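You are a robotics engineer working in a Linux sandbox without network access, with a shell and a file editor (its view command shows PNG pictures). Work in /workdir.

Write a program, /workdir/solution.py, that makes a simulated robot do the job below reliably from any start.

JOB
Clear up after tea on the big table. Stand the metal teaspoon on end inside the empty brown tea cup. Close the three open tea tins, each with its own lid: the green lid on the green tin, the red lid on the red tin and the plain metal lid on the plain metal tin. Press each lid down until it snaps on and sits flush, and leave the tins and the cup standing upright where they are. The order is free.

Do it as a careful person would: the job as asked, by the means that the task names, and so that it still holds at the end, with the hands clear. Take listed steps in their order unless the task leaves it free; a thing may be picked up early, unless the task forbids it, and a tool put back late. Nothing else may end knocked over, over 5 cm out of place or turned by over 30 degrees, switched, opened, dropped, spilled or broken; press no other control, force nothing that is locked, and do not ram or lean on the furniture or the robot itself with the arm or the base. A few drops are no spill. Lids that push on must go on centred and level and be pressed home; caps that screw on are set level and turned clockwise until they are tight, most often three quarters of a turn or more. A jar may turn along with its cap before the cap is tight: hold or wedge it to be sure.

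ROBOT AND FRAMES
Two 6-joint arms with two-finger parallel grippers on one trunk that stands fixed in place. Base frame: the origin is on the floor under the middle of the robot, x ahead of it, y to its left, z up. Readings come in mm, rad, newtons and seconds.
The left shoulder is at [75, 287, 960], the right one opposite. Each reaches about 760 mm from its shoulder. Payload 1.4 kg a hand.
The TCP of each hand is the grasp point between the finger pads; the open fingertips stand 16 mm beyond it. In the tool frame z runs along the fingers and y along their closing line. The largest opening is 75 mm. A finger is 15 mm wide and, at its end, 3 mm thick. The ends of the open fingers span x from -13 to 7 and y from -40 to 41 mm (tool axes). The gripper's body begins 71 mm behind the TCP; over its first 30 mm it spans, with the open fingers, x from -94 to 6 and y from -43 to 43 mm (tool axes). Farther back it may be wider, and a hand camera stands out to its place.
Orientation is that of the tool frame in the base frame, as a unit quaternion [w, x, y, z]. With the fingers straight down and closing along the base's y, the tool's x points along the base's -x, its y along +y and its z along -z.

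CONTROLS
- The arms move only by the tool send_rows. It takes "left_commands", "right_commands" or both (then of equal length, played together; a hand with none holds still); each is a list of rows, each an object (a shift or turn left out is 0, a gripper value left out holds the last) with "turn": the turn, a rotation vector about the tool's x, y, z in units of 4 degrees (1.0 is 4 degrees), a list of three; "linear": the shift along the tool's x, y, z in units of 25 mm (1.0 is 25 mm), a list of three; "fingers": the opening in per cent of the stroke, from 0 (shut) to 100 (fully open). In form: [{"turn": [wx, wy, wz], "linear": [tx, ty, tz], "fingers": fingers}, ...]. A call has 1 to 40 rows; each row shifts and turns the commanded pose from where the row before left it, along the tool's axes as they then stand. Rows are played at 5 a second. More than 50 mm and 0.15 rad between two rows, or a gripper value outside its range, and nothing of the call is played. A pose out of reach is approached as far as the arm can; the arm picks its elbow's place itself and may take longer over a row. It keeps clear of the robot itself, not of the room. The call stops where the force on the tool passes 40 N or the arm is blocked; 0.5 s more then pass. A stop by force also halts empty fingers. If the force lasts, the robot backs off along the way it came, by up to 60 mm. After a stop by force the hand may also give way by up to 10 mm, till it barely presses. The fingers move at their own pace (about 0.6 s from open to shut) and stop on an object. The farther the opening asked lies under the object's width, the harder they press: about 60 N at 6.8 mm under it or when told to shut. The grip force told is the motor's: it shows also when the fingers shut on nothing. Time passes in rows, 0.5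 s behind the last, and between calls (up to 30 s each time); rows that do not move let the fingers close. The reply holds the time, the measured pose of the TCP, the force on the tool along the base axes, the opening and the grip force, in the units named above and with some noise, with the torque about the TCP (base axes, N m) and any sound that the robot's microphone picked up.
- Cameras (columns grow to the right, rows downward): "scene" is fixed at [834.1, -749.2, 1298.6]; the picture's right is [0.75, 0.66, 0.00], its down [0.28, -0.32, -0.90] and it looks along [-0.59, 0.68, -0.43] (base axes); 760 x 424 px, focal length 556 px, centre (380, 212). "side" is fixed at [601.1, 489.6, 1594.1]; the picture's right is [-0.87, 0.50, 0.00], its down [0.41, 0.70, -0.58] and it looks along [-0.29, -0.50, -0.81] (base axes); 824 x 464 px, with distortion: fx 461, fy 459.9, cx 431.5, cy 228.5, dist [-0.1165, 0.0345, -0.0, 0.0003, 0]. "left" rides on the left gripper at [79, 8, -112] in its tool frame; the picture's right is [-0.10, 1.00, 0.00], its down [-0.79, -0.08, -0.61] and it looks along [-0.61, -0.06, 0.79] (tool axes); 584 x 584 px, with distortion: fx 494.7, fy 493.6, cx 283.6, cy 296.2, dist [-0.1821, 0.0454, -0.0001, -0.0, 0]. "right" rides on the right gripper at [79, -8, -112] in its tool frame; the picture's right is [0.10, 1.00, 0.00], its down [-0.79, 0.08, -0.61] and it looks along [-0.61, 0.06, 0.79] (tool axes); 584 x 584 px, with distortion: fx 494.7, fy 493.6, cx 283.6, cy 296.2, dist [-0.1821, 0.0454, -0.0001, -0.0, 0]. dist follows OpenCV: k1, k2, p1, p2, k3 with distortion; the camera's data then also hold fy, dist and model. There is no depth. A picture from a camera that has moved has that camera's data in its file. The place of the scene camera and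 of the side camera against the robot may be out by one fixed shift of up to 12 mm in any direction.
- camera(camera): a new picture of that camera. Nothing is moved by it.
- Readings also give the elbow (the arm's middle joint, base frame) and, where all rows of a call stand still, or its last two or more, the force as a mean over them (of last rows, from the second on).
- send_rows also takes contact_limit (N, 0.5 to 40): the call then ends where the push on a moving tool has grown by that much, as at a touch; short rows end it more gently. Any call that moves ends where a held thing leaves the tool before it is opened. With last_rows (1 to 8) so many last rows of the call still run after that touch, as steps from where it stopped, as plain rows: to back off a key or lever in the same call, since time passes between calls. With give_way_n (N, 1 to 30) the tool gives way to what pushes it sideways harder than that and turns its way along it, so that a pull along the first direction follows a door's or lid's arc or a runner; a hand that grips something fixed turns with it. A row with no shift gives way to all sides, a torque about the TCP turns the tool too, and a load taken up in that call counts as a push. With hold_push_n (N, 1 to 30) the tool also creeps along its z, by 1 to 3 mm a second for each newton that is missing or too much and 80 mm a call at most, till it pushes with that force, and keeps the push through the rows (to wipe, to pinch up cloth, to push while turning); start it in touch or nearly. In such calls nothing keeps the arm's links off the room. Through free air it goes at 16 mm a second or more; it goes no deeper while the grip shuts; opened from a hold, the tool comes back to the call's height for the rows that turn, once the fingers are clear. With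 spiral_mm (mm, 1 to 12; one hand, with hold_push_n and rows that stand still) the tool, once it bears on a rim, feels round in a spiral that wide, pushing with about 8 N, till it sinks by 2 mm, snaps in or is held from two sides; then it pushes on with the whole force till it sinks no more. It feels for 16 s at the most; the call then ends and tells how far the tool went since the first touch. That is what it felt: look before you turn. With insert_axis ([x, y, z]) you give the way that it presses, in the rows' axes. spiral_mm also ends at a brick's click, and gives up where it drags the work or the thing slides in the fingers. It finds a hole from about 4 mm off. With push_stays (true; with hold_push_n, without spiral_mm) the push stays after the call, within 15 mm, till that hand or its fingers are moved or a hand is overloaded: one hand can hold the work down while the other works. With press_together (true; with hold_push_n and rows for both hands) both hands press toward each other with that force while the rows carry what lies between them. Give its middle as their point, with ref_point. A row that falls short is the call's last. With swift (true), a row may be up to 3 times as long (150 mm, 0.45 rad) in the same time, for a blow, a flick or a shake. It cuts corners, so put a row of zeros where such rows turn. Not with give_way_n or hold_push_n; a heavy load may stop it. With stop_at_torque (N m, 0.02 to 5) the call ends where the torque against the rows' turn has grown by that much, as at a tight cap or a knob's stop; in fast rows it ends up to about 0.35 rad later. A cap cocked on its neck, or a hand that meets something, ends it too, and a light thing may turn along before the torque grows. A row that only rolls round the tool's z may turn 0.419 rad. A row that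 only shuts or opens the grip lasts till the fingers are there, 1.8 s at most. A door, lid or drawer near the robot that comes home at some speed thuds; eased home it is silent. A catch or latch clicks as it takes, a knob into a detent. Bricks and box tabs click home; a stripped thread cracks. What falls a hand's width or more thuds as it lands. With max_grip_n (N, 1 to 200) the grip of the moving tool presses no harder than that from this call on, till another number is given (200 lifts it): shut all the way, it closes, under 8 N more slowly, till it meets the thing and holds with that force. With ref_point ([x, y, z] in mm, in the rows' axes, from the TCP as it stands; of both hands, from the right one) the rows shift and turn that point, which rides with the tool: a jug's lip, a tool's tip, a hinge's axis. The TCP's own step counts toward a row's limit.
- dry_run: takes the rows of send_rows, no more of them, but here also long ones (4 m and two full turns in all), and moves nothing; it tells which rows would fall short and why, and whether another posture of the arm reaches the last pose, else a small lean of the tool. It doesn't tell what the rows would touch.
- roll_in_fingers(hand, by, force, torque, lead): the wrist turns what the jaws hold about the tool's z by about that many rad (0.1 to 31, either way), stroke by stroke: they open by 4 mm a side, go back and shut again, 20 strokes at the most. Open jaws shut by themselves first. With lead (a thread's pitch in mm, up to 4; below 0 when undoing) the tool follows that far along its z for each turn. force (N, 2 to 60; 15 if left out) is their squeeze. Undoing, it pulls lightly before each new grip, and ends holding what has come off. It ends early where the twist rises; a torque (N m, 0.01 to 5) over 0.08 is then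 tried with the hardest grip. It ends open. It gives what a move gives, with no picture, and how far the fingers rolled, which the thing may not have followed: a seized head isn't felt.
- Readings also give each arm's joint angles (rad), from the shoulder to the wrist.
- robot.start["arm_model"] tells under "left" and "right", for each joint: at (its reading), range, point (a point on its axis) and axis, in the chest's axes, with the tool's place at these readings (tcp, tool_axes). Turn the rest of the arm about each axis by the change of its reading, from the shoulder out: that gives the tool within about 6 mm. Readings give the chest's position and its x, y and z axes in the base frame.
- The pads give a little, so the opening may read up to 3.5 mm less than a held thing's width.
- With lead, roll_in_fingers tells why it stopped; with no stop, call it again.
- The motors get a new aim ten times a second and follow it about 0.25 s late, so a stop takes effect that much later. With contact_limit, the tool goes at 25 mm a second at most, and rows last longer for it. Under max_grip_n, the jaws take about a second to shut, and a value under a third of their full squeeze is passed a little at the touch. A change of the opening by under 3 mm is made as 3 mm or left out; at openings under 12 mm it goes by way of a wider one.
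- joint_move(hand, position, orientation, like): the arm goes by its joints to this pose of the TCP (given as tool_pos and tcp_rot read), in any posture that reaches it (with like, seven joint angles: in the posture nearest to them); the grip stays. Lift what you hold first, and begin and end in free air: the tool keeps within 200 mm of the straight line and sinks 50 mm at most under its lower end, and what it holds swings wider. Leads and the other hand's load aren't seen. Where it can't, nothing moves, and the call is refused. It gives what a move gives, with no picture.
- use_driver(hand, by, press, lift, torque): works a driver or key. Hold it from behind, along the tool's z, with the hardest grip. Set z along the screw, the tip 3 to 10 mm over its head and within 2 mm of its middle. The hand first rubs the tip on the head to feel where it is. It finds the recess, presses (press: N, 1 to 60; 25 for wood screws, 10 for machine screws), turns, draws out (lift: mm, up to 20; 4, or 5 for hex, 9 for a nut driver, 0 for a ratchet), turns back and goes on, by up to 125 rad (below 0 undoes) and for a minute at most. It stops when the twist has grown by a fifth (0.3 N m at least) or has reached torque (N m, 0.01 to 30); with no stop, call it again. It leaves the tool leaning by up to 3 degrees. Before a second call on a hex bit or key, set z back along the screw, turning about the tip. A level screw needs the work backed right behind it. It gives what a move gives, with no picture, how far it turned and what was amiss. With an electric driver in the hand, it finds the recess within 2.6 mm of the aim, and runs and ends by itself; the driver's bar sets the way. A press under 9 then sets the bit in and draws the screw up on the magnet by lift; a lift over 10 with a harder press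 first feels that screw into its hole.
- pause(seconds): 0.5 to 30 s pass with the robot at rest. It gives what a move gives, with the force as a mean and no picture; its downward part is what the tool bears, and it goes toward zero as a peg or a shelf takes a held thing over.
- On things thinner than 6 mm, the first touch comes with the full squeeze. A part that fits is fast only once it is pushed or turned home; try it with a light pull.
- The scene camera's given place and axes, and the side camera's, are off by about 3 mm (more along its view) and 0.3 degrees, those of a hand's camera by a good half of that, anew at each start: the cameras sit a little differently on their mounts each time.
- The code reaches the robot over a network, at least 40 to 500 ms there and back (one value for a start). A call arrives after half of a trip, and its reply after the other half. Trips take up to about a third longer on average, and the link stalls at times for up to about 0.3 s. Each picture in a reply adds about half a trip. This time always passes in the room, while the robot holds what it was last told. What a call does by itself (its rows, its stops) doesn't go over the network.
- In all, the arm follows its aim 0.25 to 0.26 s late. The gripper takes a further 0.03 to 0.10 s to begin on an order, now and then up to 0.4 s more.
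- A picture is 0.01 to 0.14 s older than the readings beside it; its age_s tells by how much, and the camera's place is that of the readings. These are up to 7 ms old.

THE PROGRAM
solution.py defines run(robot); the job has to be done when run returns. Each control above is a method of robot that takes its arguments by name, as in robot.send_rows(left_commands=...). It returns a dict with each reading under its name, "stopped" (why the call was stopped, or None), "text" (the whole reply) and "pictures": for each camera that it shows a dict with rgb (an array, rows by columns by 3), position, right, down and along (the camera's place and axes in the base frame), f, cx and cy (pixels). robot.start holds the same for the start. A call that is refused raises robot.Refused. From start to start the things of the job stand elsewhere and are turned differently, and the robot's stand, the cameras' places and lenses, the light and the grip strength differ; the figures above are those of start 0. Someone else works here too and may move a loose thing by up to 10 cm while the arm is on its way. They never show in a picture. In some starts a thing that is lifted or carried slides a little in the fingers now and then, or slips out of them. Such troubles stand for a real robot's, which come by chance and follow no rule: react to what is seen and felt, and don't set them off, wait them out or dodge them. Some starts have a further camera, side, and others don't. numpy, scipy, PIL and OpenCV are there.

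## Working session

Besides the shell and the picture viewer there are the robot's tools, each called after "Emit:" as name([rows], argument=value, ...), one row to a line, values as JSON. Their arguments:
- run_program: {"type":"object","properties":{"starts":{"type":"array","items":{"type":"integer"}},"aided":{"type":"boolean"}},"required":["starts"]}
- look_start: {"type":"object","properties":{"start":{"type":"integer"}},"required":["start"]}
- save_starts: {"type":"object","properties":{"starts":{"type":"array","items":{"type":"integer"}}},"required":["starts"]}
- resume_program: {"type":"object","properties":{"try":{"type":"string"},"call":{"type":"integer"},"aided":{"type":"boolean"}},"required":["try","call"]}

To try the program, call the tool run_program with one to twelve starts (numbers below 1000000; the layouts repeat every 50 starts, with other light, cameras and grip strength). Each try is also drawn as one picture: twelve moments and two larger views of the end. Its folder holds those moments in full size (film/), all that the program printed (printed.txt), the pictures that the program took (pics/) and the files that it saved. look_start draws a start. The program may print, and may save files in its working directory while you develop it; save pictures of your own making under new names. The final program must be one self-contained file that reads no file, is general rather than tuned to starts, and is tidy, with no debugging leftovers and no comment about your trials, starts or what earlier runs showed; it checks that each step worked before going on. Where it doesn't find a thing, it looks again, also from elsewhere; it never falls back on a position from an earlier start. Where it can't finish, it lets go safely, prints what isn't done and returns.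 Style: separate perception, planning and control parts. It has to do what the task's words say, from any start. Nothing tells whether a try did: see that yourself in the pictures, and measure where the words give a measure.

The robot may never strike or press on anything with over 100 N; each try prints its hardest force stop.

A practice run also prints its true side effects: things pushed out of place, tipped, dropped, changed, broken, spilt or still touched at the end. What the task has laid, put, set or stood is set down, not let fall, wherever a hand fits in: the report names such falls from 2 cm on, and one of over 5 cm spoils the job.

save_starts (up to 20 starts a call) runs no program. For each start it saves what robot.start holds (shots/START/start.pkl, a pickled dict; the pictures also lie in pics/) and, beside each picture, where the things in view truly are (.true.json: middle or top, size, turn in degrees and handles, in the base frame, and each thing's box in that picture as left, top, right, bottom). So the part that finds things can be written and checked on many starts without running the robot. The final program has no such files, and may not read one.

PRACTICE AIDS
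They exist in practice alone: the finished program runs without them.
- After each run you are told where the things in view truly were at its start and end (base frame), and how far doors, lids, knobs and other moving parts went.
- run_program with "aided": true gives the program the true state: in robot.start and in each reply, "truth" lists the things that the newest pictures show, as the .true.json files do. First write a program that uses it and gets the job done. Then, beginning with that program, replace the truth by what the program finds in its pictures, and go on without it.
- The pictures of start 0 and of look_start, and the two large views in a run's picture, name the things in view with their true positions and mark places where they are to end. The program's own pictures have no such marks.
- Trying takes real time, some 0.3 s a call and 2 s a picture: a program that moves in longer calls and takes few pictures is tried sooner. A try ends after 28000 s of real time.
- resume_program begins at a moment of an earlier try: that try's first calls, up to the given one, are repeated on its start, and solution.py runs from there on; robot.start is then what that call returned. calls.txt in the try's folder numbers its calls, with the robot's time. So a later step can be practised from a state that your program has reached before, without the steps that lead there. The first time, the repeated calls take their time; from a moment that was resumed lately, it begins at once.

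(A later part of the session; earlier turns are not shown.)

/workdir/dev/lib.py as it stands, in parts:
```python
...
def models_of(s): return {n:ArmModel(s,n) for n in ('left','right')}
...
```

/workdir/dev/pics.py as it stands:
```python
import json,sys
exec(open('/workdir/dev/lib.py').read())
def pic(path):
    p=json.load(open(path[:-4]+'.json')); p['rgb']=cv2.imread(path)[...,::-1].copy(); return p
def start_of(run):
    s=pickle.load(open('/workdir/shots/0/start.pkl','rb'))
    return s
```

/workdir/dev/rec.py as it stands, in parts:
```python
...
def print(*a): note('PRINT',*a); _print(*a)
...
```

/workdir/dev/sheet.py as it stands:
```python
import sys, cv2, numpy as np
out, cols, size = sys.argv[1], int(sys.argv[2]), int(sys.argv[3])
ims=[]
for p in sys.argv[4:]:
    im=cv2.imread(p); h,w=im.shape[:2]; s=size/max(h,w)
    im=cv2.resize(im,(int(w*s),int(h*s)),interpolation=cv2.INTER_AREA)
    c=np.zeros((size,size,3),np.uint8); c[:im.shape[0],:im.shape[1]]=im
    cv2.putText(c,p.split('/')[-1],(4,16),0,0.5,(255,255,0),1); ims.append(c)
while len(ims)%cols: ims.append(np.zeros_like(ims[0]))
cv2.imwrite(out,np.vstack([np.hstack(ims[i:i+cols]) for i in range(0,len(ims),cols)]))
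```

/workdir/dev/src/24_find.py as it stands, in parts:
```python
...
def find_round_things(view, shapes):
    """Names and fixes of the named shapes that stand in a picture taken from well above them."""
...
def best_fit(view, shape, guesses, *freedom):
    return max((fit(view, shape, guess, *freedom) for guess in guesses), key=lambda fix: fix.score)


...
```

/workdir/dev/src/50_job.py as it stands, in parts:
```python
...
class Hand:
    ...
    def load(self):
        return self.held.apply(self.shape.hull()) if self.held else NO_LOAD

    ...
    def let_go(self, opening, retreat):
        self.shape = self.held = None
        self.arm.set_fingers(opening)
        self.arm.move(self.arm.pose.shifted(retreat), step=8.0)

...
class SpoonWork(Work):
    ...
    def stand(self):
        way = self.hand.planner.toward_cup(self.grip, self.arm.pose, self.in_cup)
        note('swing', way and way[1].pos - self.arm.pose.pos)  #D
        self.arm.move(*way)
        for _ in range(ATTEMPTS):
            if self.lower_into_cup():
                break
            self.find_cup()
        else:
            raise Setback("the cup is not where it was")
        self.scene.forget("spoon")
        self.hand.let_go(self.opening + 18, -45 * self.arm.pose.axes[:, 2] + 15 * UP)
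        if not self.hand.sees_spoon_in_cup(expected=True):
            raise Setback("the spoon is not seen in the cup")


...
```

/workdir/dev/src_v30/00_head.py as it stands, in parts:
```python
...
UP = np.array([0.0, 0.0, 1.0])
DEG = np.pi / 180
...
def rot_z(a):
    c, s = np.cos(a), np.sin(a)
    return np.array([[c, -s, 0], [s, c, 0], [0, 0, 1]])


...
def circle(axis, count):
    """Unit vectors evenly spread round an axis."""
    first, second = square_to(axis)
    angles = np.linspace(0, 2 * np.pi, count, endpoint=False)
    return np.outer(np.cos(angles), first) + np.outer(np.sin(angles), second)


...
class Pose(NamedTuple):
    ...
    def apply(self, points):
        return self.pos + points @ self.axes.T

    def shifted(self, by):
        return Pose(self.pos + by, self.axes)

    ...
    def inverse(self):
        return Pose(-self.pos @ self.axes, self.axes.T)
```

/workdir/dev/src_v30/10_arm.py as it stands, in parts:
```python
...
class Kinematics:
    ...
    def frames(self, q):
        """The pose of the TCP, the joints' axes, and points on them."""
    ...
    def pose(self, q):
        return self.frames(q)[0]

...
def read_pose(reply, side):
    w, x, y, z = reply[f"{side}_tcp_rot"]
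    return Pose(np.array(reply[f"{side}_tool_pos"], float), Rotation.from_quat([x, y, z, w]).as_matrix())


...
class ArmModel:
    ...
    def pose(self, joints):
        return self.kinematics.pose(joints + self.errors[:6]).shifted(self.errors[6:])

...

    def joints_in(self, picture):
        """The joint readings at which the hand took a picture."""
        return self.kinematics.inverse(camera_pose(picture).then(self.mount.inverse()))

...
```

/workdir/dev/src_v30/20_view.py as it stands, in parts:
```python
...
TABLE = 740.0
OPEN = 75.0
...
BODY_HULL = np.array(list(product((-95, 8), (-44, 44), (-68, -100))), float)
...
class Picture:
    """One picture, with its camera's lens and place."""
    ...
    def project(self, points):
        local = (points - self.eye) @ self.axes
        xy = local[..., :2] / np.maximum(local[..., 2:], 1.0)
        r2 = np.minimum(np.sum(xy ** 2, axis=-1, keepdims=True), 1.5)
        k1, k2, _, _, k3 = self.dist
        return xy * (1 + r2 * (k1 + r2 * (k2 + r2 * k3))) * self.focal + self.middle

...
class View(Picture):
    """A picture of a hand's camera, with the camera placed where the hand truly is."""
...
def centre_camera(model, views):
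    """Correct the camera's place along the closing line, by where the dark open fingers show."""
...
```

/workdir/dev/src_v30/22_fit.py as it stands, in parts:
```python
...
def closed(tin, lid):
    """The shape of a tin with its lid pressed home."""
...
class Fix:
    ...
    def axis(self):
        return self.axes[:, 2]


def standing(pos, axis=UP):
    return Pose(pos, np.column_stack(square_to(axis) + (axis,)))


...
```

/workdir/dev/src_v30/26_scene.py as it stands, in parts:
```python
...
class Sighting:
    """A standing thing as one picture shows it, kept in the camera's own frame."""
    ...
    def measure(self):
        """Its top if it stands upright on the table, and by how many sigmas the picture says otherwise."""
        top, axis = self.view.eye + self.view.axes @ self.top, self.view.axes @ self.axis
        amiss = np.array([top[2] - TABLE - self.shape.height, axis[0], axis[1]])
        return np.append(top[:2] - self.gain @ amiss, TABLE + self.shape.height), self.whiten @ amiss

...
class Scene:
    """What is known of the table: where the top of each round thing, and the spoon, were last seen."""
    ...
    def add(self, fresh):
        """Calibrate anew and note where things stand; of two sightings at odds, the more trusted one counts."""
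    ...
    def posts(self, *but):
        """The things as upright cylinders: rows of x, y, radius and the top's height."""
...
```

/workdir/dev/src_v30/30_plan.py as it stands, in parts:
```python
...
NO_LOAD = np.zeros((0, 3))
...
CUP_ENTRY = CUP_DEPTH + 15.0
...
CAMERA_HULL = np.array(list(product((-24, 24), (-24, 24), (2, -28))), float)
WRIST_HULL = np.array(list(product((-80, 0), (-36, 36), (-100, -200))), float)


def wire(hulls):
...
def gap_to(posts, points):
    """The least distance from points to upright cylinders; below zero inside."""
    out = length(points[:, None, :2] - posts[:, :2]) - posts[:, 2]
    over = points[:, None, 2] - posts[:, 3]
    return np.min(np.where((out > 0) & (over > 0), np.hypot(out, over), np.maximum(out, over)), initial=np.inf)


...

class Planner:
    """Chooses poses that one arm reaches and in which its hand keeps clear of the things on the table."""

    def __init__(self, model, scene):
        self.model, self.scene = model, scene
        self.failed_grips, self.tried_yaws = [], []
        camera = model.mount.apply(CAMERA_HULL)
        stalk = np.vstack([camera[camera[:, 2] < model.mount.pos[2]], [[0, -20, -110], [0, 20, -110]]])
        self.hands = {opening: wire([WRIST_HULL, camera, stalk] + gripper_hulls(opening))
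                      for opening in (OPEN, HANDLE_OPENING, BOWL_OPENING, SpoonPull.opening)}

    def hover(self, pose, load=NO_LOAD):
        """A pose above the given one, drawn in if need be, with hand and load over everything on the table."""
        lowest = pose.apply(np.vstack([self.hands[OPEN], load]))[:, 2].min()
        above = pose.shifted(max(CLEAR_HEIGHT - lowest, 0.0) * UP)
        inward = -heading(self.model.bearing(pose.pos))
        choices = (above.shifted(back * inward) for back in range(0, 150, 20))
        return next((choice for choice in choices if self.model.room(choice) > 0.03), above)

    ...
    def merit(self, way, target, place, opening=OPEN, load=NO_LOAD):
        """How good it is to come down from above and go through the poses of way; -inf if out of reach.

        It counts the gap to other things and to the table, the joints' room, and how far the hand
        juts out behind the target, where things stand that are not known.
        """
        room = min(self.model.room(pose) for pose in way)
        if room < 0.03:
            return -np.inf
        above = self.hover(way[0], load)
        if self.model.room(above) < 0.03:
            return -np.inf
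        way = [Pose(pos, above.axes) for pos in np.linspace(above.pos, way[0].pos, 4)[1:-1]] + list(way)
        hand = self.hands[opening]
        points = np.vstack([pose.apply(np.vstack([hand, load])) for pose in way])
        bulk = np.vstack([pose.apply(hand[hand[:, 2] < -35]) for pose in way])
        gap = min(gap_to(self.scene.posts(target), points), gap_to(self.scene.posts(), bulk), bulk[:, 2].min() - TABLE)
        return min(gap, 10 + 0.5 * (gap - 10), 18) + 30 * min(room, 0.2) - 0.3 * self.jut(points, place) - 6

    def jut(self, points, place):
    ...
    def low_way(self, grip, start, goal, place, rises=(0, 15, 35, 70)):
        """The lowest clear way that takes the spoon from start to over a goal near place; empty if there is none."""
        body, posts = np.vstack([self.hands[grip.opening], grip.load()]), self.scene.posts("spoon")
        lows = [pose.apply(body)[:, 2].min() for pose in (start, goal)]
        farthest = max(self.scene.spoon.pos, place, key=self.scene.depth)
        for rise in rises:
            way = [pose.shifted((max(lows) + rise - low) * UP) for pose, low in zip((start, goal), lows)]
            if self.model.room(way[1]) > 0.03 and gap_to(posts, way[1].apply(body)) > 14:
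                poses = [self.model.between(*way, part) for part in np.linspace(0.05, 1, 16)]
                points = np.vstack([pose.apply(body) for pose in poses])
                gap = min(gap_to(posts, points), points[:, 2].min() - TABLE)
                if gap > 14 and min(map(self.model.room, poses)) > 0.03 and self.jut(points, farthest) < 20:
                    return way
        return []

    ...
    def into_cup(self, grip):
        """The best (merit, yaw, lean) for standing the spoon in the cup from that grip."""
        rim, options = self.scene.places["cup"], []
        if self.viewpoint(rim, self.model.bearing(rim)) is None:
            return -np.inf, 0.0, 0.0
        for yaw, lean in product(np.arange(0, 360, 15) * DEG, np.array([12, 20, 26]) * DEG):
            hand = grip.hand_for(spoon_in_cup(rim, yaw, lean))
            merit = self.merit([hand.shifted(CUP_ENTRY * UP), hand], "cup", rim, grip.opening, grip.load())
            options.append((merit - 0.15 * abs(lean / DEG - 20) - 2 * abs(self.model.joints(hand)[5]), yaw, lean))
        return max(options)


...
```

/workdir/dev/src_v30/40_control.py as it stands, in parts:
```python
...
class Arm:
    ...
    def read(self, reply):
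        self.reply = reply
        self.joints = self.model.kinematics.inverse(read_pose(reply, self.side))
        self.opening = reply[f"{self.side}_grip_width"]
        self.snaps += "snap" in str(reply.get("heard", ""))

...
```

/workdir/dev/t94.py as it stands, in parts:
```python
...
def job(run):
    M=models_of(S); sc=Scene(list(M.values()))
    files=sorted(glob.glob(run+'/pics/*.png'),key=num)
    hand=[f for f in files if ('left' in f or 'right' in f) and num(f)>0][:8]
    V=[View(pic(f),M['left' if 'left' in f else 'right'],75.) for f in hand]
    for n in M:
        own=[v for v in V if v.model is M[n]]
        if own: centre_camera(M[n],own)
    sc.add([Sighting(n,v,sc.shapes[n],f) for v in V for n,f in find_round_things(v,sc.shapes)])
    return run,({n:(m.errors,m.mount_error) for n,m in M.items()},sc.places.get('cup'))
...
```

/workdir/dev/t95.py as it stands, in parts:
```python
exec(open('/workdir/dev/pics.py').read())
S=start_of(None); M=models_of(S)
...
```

View /tmp/e1.png

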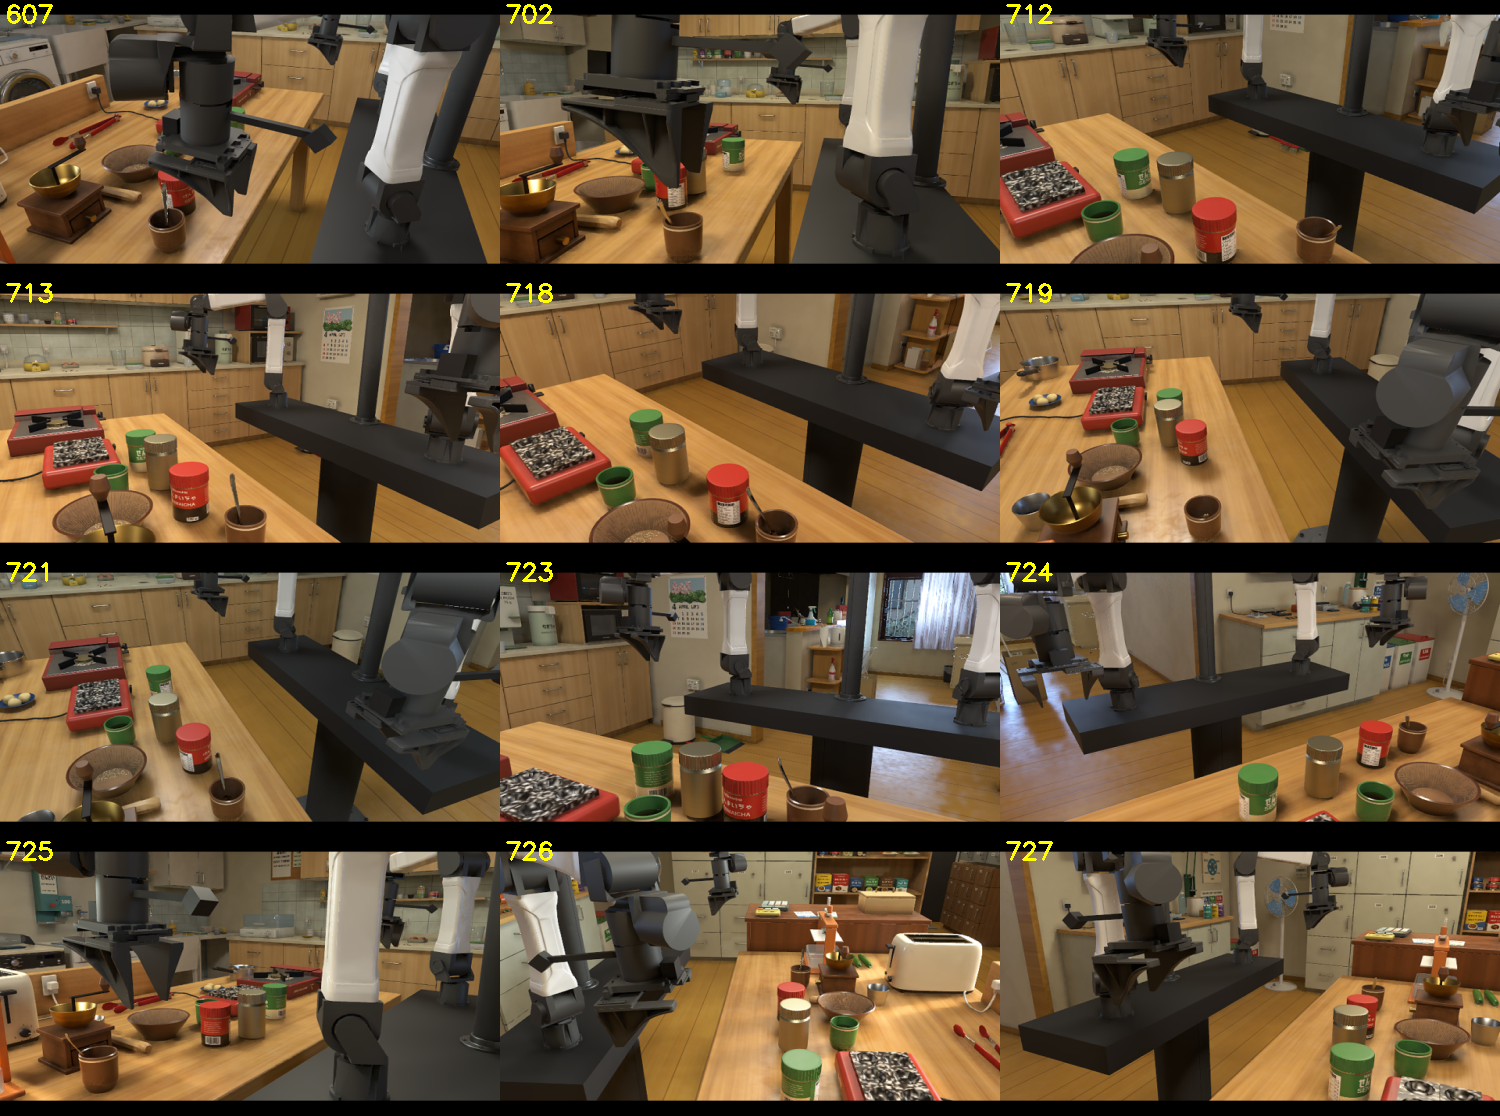

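View /tmp/s1.png

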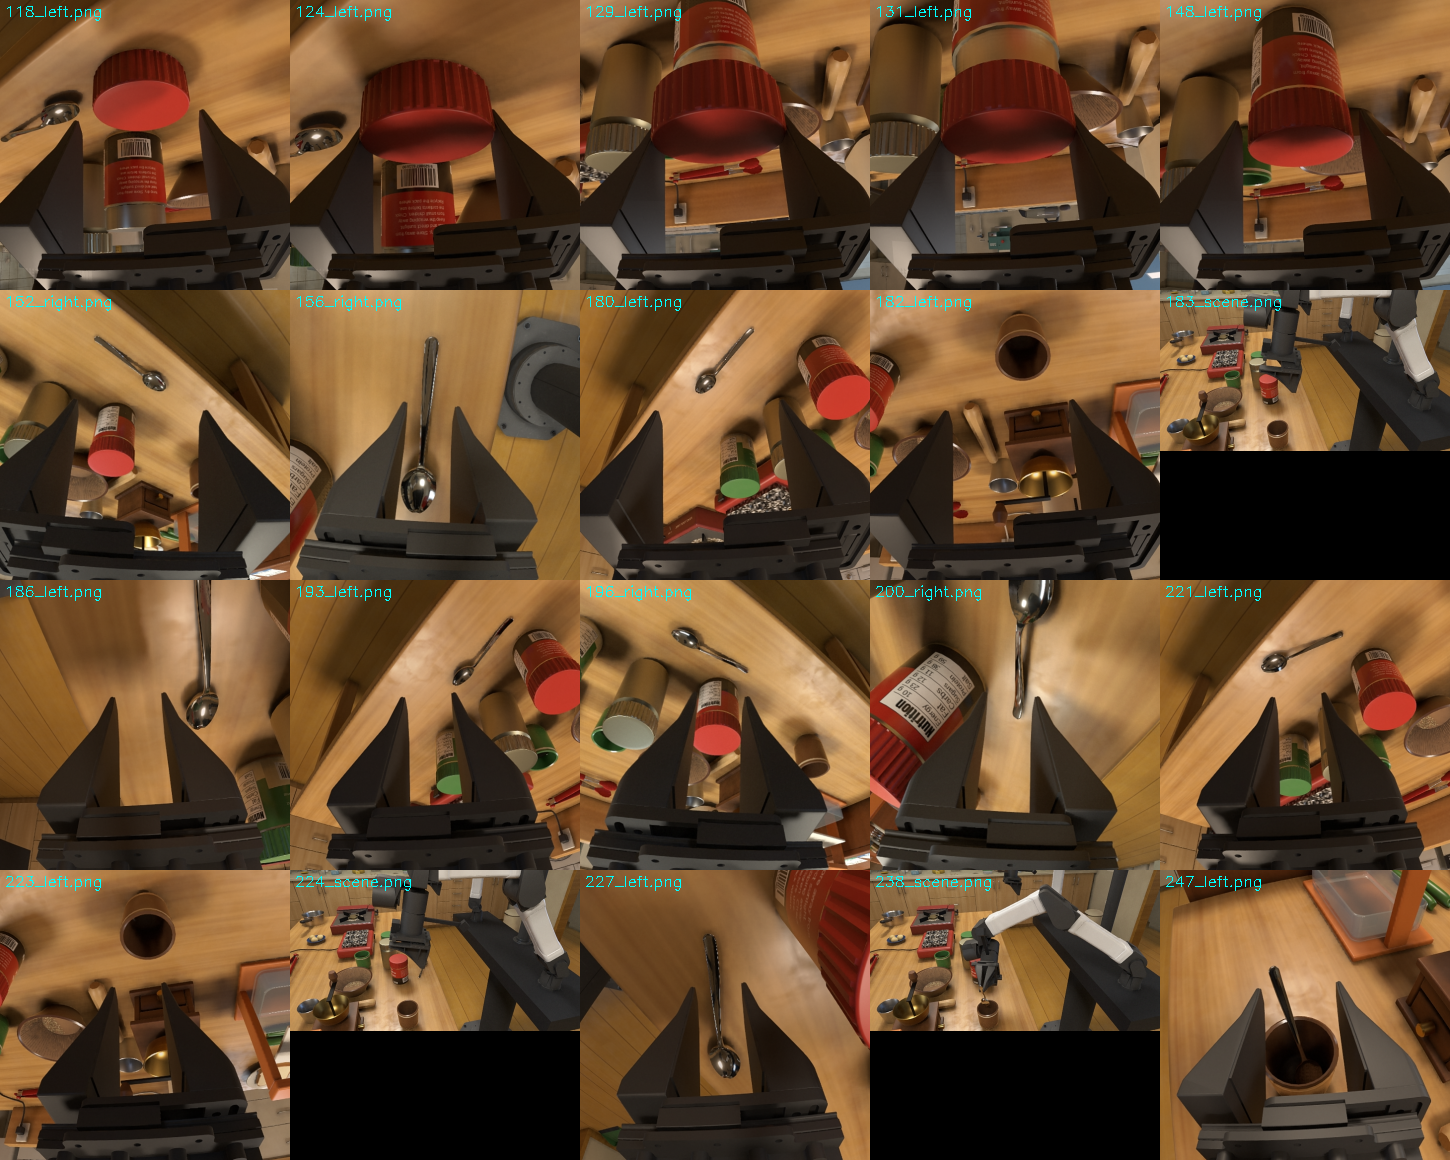

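```bash
cd /workdir && cat > dev/t97.py <<'E'
exec(open('/workdir/dev/pics.py').read())
S=start_of(None); run=sys.argv[1]; name=sys.argv[2]
num=lambda f:int(os.path.basename(f).split('_')[0])
M=models_of(S); sc=Scene(list(M.values()))
files=[f for f in sorted(glob.glob(run+'/pics/*.png'),key=num) if ('left' in f or 'right' in f) and num(f)>0]
side=lambda f:'left' if 'left' in f else 'right'
V=[View(pic(f),M[side(f)],75.) for f in files[:8]]
for n in M: centre_camera(M[n],[v for v in V if v.model is M[n]])
sc.add([Sighting(n,v,sc.shapes[n],f) for v in V for n,f in find_round_things(v,sc.shapes)])
top=sc.places[name]; print(top)
shapes={'open':sc.shapes[name],'closed':closed(sc.shapes[name],sc.shapes[name.replace('tin','lid')])}
for f in files[8:]:
    v=View(pic(f),M[side(f)],75.)
    if (top-v.eye)@v.axes[:,2]<50: continue
    for k,sh in shapes.items():
        t=np.r_[top[:2],TABLE+sh.height]
        fx=best_fit(v,sh,[standing(t+[x,y,0]) for x,y in product((-20,-10,0,10),repeat=2)],(8.,8.,4.),1.5*DEG)
        if fx.score>.6 and fx.seen>.3: print(os.path.basename(f),k,Sighting(name,v,sh,fx).measure()[0]-t,round(fx.score,2),round(fx.seen,2))
E
python dev/t97.py runs/054_start719 'red tin'; sed -n 112,150p runs/054_start719/calls.txt | tr '\n' ';'
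```

```text
[543.19  10.78 849.  ]
030_right.png open [ 0.84 -2.62  0.  ] 0.79 0.38
030_right.png closed [-5.48 -3.79  0.  ] 0.74 0.38
070_right.png open [ 0.37 -0.3   0.  ] 0.81 0.39
070_right.png closed [-5.36 -0.85  0.  ] 0.79 0.38
087_right.png open [1.49 2.96 0.  ] 0.84 0.69
087_right.png closed [-1.21  4.4   0.  ] 0.63 0.61
092_right.png open [2.43 3.51 0.  ] 0.81 0.47
111_right.png open [3.34 3.39 0.  ] 0.85 0.59
111_right.png closed [5.05 5.14 0.  ] 0.73 0.59
115_left.png open [-1.08 -2.38  0.  ] 0.86 1.0
115_left.png closed [-2.49 -1.58  0.  ] 0.7 1.0
118_left.png open [ 5.46 -2.44  0.  ] 0.75 0.76
118_left.png closed [ 5.28 -2.45  0.  ] 0.73 0.79
148_left.png closed [-1.21  1.97  0.  ] 0.79 1.0
152_right.png closed [-3.59  4.37  0.  ] 0.85 1.0
180_left.png closed [-5.89  0.73  0.  ] 0.84 0.94
182_left.png closed [-4.47  5.6   0.  ] 0.77 0.39
193_left.png closed [-4.48  1.19  0.  ] 0.83 0.86
196_right.png closed [-3.63  5.61  0.  ] 0.76 1.0
221_left.png closed [-5.81  0.73  0.  ] 0.85 0.59
223_left.png closed [-2.74  4.89  0.  ] 0.75 0.31
112 194.1 s send_rows;113 195.2 s send_rows;114 197.7 s send_rows;115 198.9 s send_rows;116 200.2 s send_rows;117 201.4 s send_rows;118 203.9 s send_rows;119 204.9 s send_rows;120 206.0 s send_rows;121 208.2 s send_rows;122 208.3 s camera;123 216.5 s send_rows;124 220.4 s send_rows;125 220.6 s camera;126 225.5 s send_rows;127 230.1 s send_rows;128 230.3 s camera;129 231.5 s send_rows;130 232.6 s send_rows;131 233.6 s send_rows;132 236.0 s send_rows;133 237.1 s send_rows;134 238.1 s send_rows;135 239.4 s send_rows;136 241.2 s send_rows;137 249.9 s send_rows;138 253.8 s send_rows;139 254.8 s send_rows;140 255.9 s send_rows;141 257.0 s send_rows;142 259.1 s send_rows;143 260.1 s send_rows;144 261.2 s send_rows;145 262.8 s send_rows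;146 264.7 s send_rows;147 275.1 s send_rows;148 279.4 s send_rows;149 279.5 s camera;150 286.0 s send_rows;
```

```bash
cd /workdir && sed -n 183,212p runs/054_start719/calls.txt | tr '\n' ';'; ls runs/054_start719/film; P=runs/054_start719; python dev/sheet.py /tmp/s1.png 2 700 $P/pics/224_scene.png $P/pics/238_scene.png $(ls $P/film/*.png | tail -3 | head -2); python - <<'E'
import cv2
im=cv2.imread('/tmp/s1.png'); import numpy as np
cv2.imwrite('/tmp/s1.png',np.vstack([im[:395],im[700:1095]]))
E
```

```text
183 350.8 s send_rows;184 359.4 s send_rows;185 363.4 s send_rows;186 363.6 s camera;187 369.9 s send_rows;188 370.1 s camera;189 371.1 s camera;190 372.3 s send_rows;191 378.8 s send_rows;192 378.9 s camera;193 380.2 s send_rows;194 381.5 s send_rows;195 384.0 s send_rows;196 385.1 s send_rows;197 386.1 s send_rows;198 387.4 s send_rows;199 389.2 s send_rows;200 393.2 s send_rows;201 398.4 s send_rows;202 398.6 s camera;203 401.5 s send_rows;204 402.6 s send_rows;205 403.7 s send_rows;206 405.3 s send_rows;207 406.3 s send_rows;208 407.4 s send_rows;209 408.7 s send_rows;210 411.1 s send_rows;211 411.3 s camera;212 419.0 s send_rows;00_0s.png
01_27s.png
02_52s.png
03_79s.png
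04_106s.png
05_127s.png
06_162s.png
07_191s.png
08_250s.png
09_307s.png
10_359s.png
11_419s.png
```

View /tmp/s1.png

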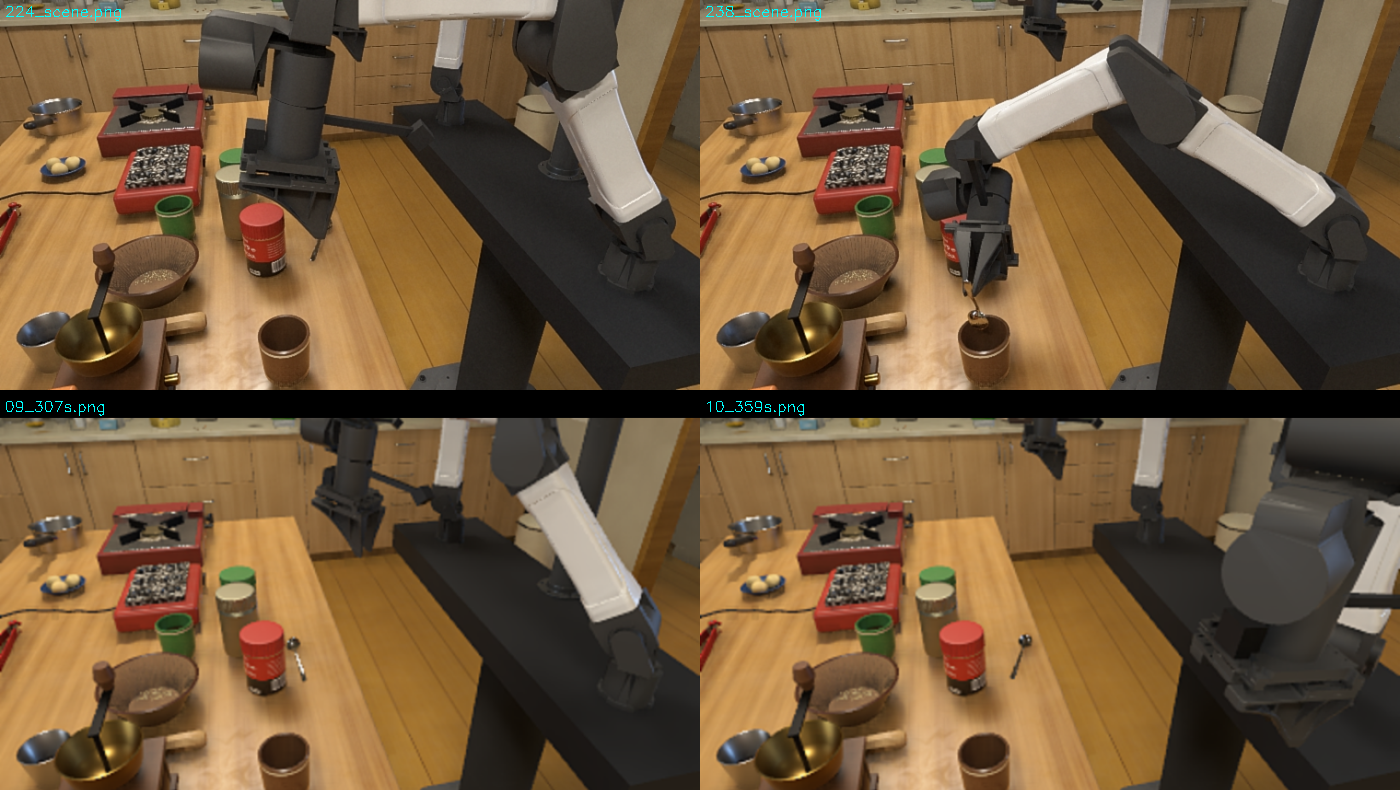

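```bash
cd /workdir && cat > solution.py <<'E'
def run(robot):
    s = robot.start
    print({k: v for k, v in s.items() if k.startswith("left_")})
    for cam in ("scene", "side"):
        try:
            r = robot.camera(camera=cam)
            print([(t["name"], t["centre"], t.get("tilt")) for t in r["truth"] if "tea" in t["name"] and "centre" in t])
        except robot.Refused as e:
            print(e)
E
```

```text
(no output)
```

Emit:
resume_program(try="runs/054_start719", call=208, aided=true)

```text
start 719: the program ran to its end; ended at 408 s after 2 calls; force stops 0; side effects: teaspoon is still touched; guest cup is still touched; picture: runs/055_start719/film.png
truly, at the start (base frame, mm): tea caddy middle [580.0, -225.0, 794.0], turned 17.0 degrees; tea caddy middle [545.0, 13.0, 794.0], turned 107.0 degrees; tea tin middle [582.0, -101.0, 805.0], turned -135.0 degrees; teaspoon middle [432.0, -34.0, 747.0], turned 91.0 degrees; brown tea cup middle [531.0, 259.0, 779.0], turned 153.0 degrees; tea caddy lid middle [450.0, 90.0, 754.0], turned 90.0 degrees; tea caddy lid middle [450.0, -290.0, 754.0], turned 90.0 degrees; tea tin lid middle [440.0, -170.0, 754.0], turned 90.0 degrees
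truly, at the end (base frame, mm): tea caddy middle [576.0, -227.0, 794.0], turned 25.0 degrees; tea caddy middle [540.0, 17.0, 794.0], turned 99.0 degrees; tea tin middle [580.0, -102.0, 805.0], turned -135.0 degrees; teaspoon middle [545.0, 281.0, 825.0], turned -94.0 degrees; brown tea cup middle [531.0, 259.0, 779.0], turned 153.0 degrees; coffee mill drawer middle [730.0, 260.0, 765.0], slid to -0.0 (shut 0.0, open 70.0); coffee mill middle [740.0, 260.0, 808.0], turned -90.0 degrees; coffee mill crank middle [740.0, 203.0, 907.0], turned to -0.0 degrees (shut 0.0, open 360.0); pestle middle [730.0, 146.0, 753.0], turned 91.0 degrees; tea caddy lid middle [540.0, 17.0, 839.0], turned 105.0 degrees; pickle press plate middle [730.0, 530.0, 875.0], slid to -0.0 (shut 0.0, open 25.0); pickle press middle [730.0, 530.0, 848.0], turned -90.0 degrees; pickle press spindle middle [730.0, 530.0, 947.0], slid to 0.0 (shut 0.0, open 121.0); pickle press screw middle [730.0, 521.0, 980.0], turned to 0.0 degrees (shut 0.0, open 2160.0); sesame mortar middle [730.0, 40.0, 772.0], turned 90.0 degrees; coffee bean cup middle [850.0, 160.0, 770.0], turned 90.0 degrees
truly, parts that move: coffee mill crank turns from 0 (shut) to 360 (open) degrees: -0 at the start, -0 to -0 on the way, -0 at the end; coffee mill drawer slides from 0 (shut) to 70 (open) mm: -0 at the start, -0 to -0 on the way, -0 at the end; pickle press screw turns from 0 (shut) to 2160 (open) degrees: 0 at the start, 0 to 0 on the way, 0 at the end; pickle press spindle slides from 0 (shut) to 121 (open) mm: 0 at the start, 0 to 0 on the way, 0 at the end; pickle press plate slides from 0 (shut) to 25 (open) mm: -0 at the start, -0 to -0 on the way, -0 at the end; kitchen timer start key slides from 0 (shut)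 to 3 (open) mm: -0 at the start, -0 to -0 on the way, -0 at the end; kitchen timer seconds key slides from 0 (shut) to 3 (open) mm: -0 at the start, -0 to -0 on the way, -0 at the end; takoyaki griddle switch turns from 0 (shut) to 20 (open) degrees: -0 at the start, -0 to -0 on the way, -0 at the end
{'left_tool_pos': [539.7, 296.0, 858.6], 'left_tcp_rot': [-0.33, 0.644, 0.517, 0.458], 'left_force': [1.6, -4.3, 5.6], 'left_moment': [-0.55, 0.29, 0.05], 'left_grip_width': 7.1, 'left_grip_force': 60.0, 'left_joint angles': [0.37, 1.161, 0.0, 1.127, 1.105, 2.758, -1.25], 'left_elbow': [304.0, 205.1, 1065.1]}
[('tea caddy', [576.0, -227.0, 794.0], 0), ('tea caddy', [540.0, 17.0, 794.0], 0), ('tea tin', [580.0, -102.0, 805.0], 0), ('teaspoon', [545.0, 281.0, 825.0], 74), ('brown tea cup', [531.0, 259.0, 779.0], 0), ('tea caddy lid', [540.0, 17.0, 839.0], 0)]
[('tea caddy', [576.0, -227.0, 794.0], 0), ('tea caddy', [540.0, 17.0, 794.0], 0), ('tea tin', [580.0, -102.0, 805.0], 0), ('teaspoon', [545.0, 281.0, 825.0], 74), ('brown tea cup', [531.0, 259.0, 779.0], 0), ('tea caddy lid', [540.0, 17.0, 839.0], 0)]
```

```bash
cd /workdir && cp solution.py dev/peek.py && cp dev/final_v31.py solution.py; ls runs/055*/pics | tail
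```

```text
247_scene.json
247_scene.png
248_side.json
248_side.png
```

```bash
cd /workdir && python - <<'E'
import cv2,numpy as np
a=cv2.imread('runs/055_start719/pics/247_scene.png'); b=cv2.imread('runs/055_start719/pics/248_side.png')
h=min(a.shape[0],b.shape[0]); cv2.imwrite('/tmp/s1.png',np.hstack([a[:h],b[:h]]))
E
```

```text
(no output)
```

View /tmp/s1.png

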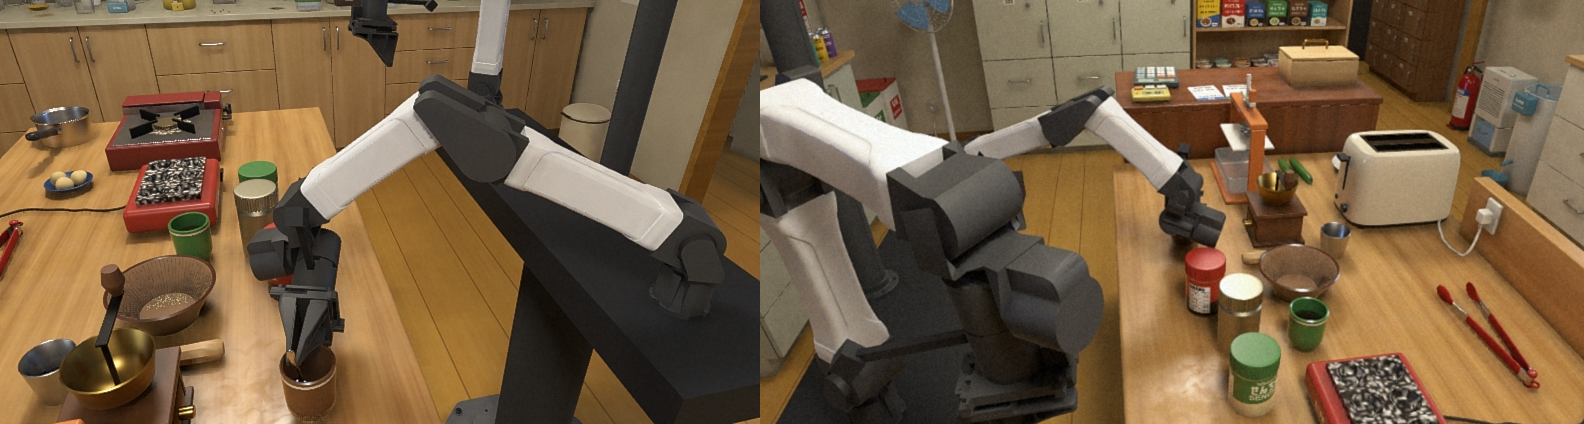

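```bash
cd /workdir && cat > /tmp/t.py <<'E'
exec(open('/workdir/dev/pics.py').read())
S=start_of(None); M=models_of(S); K=M['left'].kinematics
print(K.wrist_to_tcp,K.neck,K.fore,K.upper)
rep={'left_tool_pos': [539.7, 296.0, 858.6], 'left_tcp_rot': [-0.33, 0.644, 0.517, 0.458]}
q=K.inverse(read_pose(rep,'left')); pose,axes,pts=K.frames(q)
print(q/DEG,pose.axes,pts,axes)
def cyl(c,ax,r,a,b): return np.vstack([c+t*ax+r*circle(ax,24) for t in (a,b)])
ims=[]
for f in ('runs/055_start719/pics/247_scene.png','runs/055_start719/pics/248_side.png'):
    p=pic(f); v=Picture(p); k=3; im=cv2.resize(p['rgb'][...,::-1],None,fx=k,fy=k,interpolation=cv2.INTER_CUBIC)
    def draw(P,c): cv2.polylines(im,[cv2.convexHull((v.project(P)*k+1).astype(np.int32))],True,c,1)
    draw(pose.apply(WRIST_HULL),(0,255,255)); draw(pose.apply(BODY_HULL),(0,255,0))
    draw(cyl(pts[4],axes[4],34,-95,36),(255,0,255))
    for P in pts[3:5]: cv2.circle(im,tuple((v.project(P[None])[0]*k).astype(int)),4,(0,0,255),-1)
    c=(v.project(pts[4][None])[0]*k).astype(int); ims.append(im[c[1]-260:c[1]+300,c[0]-280:c[0]+280])
cv2.imwrite('/tmp/s1.png',np.hstack(ims))
E
python /tmp/t.py
```

```text
[ 43.93  -0.08 166.28] 73.95655765532278 252.18915519902913 263.9730478666336
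[-21.21  66.5   50.74  77.16 -67.98  71.54] [[ 0.05  0.97  0.25]
 [ 0.36 -0.25  0.9 ]
 [ 0.93  0.05 -0.36]] [[  60.2   300.    959.9 ]
 [  78.86  292.76  959.9 ]
 [ 304.53  205.17 1065.17]
 [ 513.56  124.05  949.74]
 [ 496.41  130.7   878.1 ]
 [ 496.41  130.7   878.1 ]] [[ 0.    0.    1.  ]
 [ 0.36  0.93  0.  ]
 [ 0.36  0.93  0.  ]
 [ 0.36  0.93  0.  ]
 [-0.9   0.35  0.25]
 [ 0.25  0.9  -0.36]]
```

View /tmp/s1.png

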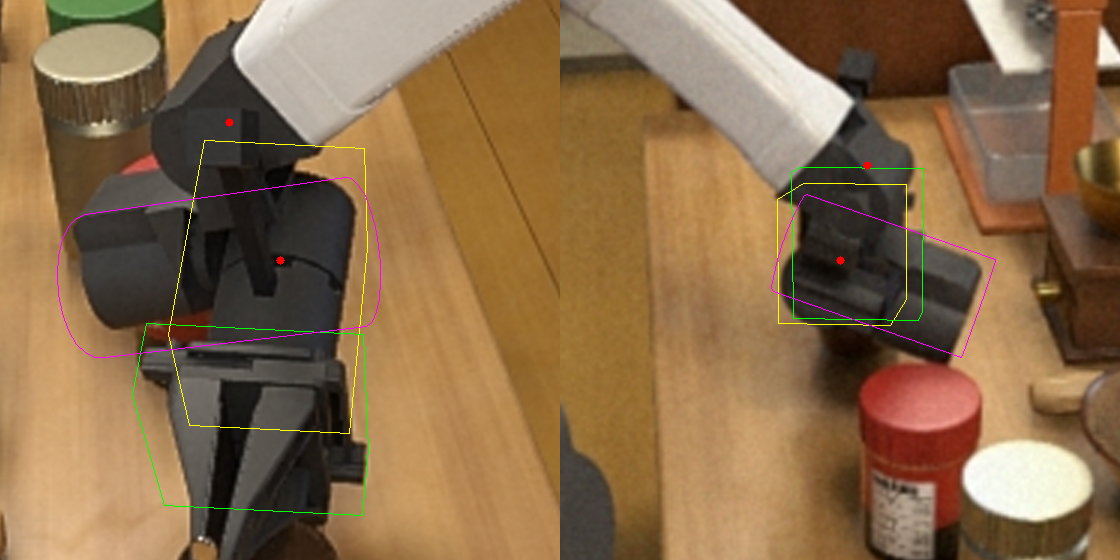

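```bash
cd /workdir && cp -r dev/src dev/src_v31 && cat dev/t81.py | head -50
```

```text
exec(open('/workdir/dev/t29.py').read().split("if __name__")[0])
from multiprocessing import Pool
R=[r for r in pickle.load(open('/workdir/dev/tight.pkl','rb')) if r[5]<-2]+[(40,99,np.array([451,-12,740.]),-170*DEG,11,-11)]
def one(r):
    sc,P=layout(r[0])
    for c in ('green','red','metal'): sc.put_together(c+' lid',c+' tin')
    sc.spoon=sp=Pose(r[2],rot_z(r[3])); t=time.time()
    p=plan_spoon(P,P,sc); g=p.grip
    if isinstance(g,SpoonPull): return f"{r[0]} {r[1]} {r[2][:2].round()} yaw {r[3]/DEG:.0f} gap {r[4]:.0f} | was {r[5]:.0f} PULL {p.merit:.0f} {p.side} al{g.along:.0f} yaw{g.yaw/DEG:.0f} p{g.pitch/DEG:.0f} by {length(p.lay_at.pos-sp.pos):.0f} {time.time()-t:.0f}s"
    return f"{r[0]} {r[1]} {r[2][:2].round()} yaw {r[3]/DEG:.0f} gap {r[4]:.0f} | was {r[5]-3:.0f} now {p.merit:.0f} clear {p.merit+3+g.awkwardness:.0f} {p.side} f{g.facing} p{g.pitch/DEG:.0f} al{g.along:.0f} roll{g.roll/DEG:.0f} {time.time()-t:.0f}s"
if __name__=='__main__':
    with Pool(2) as Q: print('\n'.join(Q.map(one,R,1)))
```

```bash
cd /workdir && python - <<'E'
p='dev/src/10_arm.py'; s=open(p).read()
s=s.replace('''    def joints_in(self, picture):''','''    def wrist(self, pose):
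        """The frame of the wrist's middle joint for a pose of the TCP; its x is that joint's axis."""
        roll = self.kinematics.inverse(pose)[5]
        return Pose(pose.apply(-self.kinematics.wrist_to_tcp), pose.axes @ rot_z(-roll))

    def joints_in(self, picture):''')
open(p,'w').write(s)
p='dev/src/30_plan.py'; s=open(p).read()
s=s.replace('''(-100, -200))), float)
''','''(-100, -200))), float)
MOTOR_HULL = np.vstack([34 * circle(np.array([1.0, 0.0, 0.0]), 10) + [x, 0, 0] for x in (-92, -70, -48)])
''')
s=s.replace('''class Planner:
''','''def out_of_cup(hand):
    """The shift with which a hand draws its open fingers back from the spoon that stands in the cup."""
    return 15 * UP - 45 * hand.axes[:, 2]


class Planner:
''')
s=s.replace('''    def hover(self, pose, load=NO_LOAD):''','''    def swept(self, poses, body):
        """The points of a body that rides with the tool, and of the motor that juts out of the wrist, at these poses."""
        motors = [self.model.wrist(pose).apply(MOTOR_HULL) for pose in poses]
        return np.vstack([pose.apply(body) for pose in poses] + motors)

    def hover(self, pose, load=NO_LOAD):''')
s=s.replace('''        lowest = pose.apply(np.vstack([self.hands[OPEN], load]))[:, 2].min()
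''','''        lowest = self.swept([pose], np.vstack([self.hands[OPEN], load]))[:, 2].min()
''')
s=s.replace('''        points = np.vstack([pose.apply(np.vstack([hand, load])) for pose in way])
        bulk = np.vstack([pose.apply(hand[hand[:, 2] < -35]) for pose in way])
        gap = min(gap_to(self.scene.posts(target), points), gap_to(self.scene.posts(), bulk), bulk[:, 2].min() - TABLE)
        return min(gap, 10 + 0.5 * (gap - 10), 18) + 30 * min(room, 0.2) - 0.3 * self.jut(points, place) - 6
''','''        ends = np.vstack([pose.apply(np.vstack([hand[hand[:, 2] >= -35], load])) for pose in way])
        bulk = self.swept(way, hand[hand[:, 2] < -35])
        gap = min(gap_to(self.scene.posts(target), ends), gap_to(self.scene.posts(), bulk), bulk[:, 2].min() - TABLE)
        jut = self.jut(np.vstack([ends, bulk]), place)
        return min(gap, 10 + 0.5 * (gap - 10), 18) + 30 * min(room, 0.2) - 0.3 * jut - 6
''')
s=s.replace('''                points = np.vstack([pose.apply(body) for pose in poses])
''','''                points = self.swept(poses, body)
''')
s=s.replace('''            merit = self.merit([hand.shifted(CUP_ENTRY * UP), hand], "cup", rim, grip.opening, grip.load())
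''','''            way = [hand.shifted(CUP_ENTRY * UP), hand, hand.shifted(out_of_cup(hand))]
            merit = self.merit(way, "cup", rim, grip.opening, grip.load())
''')
open(p,'w').write(s)
p='dev/src/50_job.py'; s=open(p).read()
s=s.replace("self.hand.let_go(self.opening + 18, -45 * self.arm.pose.axes[:, 2] + 15 * UP)","self.hand.let_go(self.opening + 18, out_of_cup(self.arm.pose))")
open(p,'w').write(s)
E
diff -r dev/src_v31 dev/src | grep -c '^[<>]'; cat dev/t29.py | head -30
```

```text
34
exec(open('/workdir/dev/lib.py').read())
from truth import load
rng=np.random.default_rng(1)
class FS:
    def __init__(s,p): s.p=p
    def measure(s): return s.p,np.zeros(3)
def layout(i):
    s,T=load(i); M=models_of(s); sc=Scene(list(M.values()))
    def th(n): return sorted([t for t in T if t['name']==n and 'size' in t],key=lambda t:t['centre'][1])
    D={'green lid':th('tea caddy lid')[0],'red lid':th('tea caddy lid')[1],'green tin':th('tea caddy')[0],'red tin':th('tea caddy')[1],'metal lid':th('tea tin lid')[0],'metal tin':th('tea tin')[0],'cup':th('brown tea cup')[0]}; sp=th('teaspoon')[0]
    for n,t in D.items(): sc.places[n]=np.r_[t['centre'][:2],TABLE+sc.shapes[n].height]
    sc.sightings=[FS(p) for p in sc.places.values()]
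    sc.spoon=Pose(np.r_[sp['centre'][:2],TABLE],rot_z(sp['yaw']*DEG))
    return sc,[Planner(M[n],sc) for n in M]
def shift():
    return rng.uniform(55,100)*heading(rng.uniform(0,2*np.pi))
def desc(p,sc): return f"{p.merit:.0f}{p.side[:1]}"+(f"({p.grip.facing},{p.grip.pitch/DEG:.0f},{p.grip.along:.0f})" if p.grip else '')+('L' if p.lay_at else '')
if __name__=='__main__':
  for i in range(int(sys.argv[1]),30,2):
    sc,P=layout(i)
    for c in ('green','red','metal'): sc.put_together(c+' lid',c+' tin')
    s0=sc.spoon; t0=time.time(); o=[desc(plan_spoon(P,sc),sc)]; t1=time.time()-t0
    while len(o)<5:
        sc.spoon=s0.shifted(shift() if (i,len(o))!=(11,1) else np.array([68,-3,0.]))
        pts=sc.spoon.apply(SPOON.hull())
        if gap_to(sc.posts('spoon'),pts)<8 or pts[:,0].min()<270: continue
        p=plan_spoon(P,sc); o.append(desc(p,sc)+(f' @{sc.spoon.pos[:2].round()}' if p.merit<3 else ''))
    print(i,' | '.join(o),f'{t1:.0f}s',flush=True)
```

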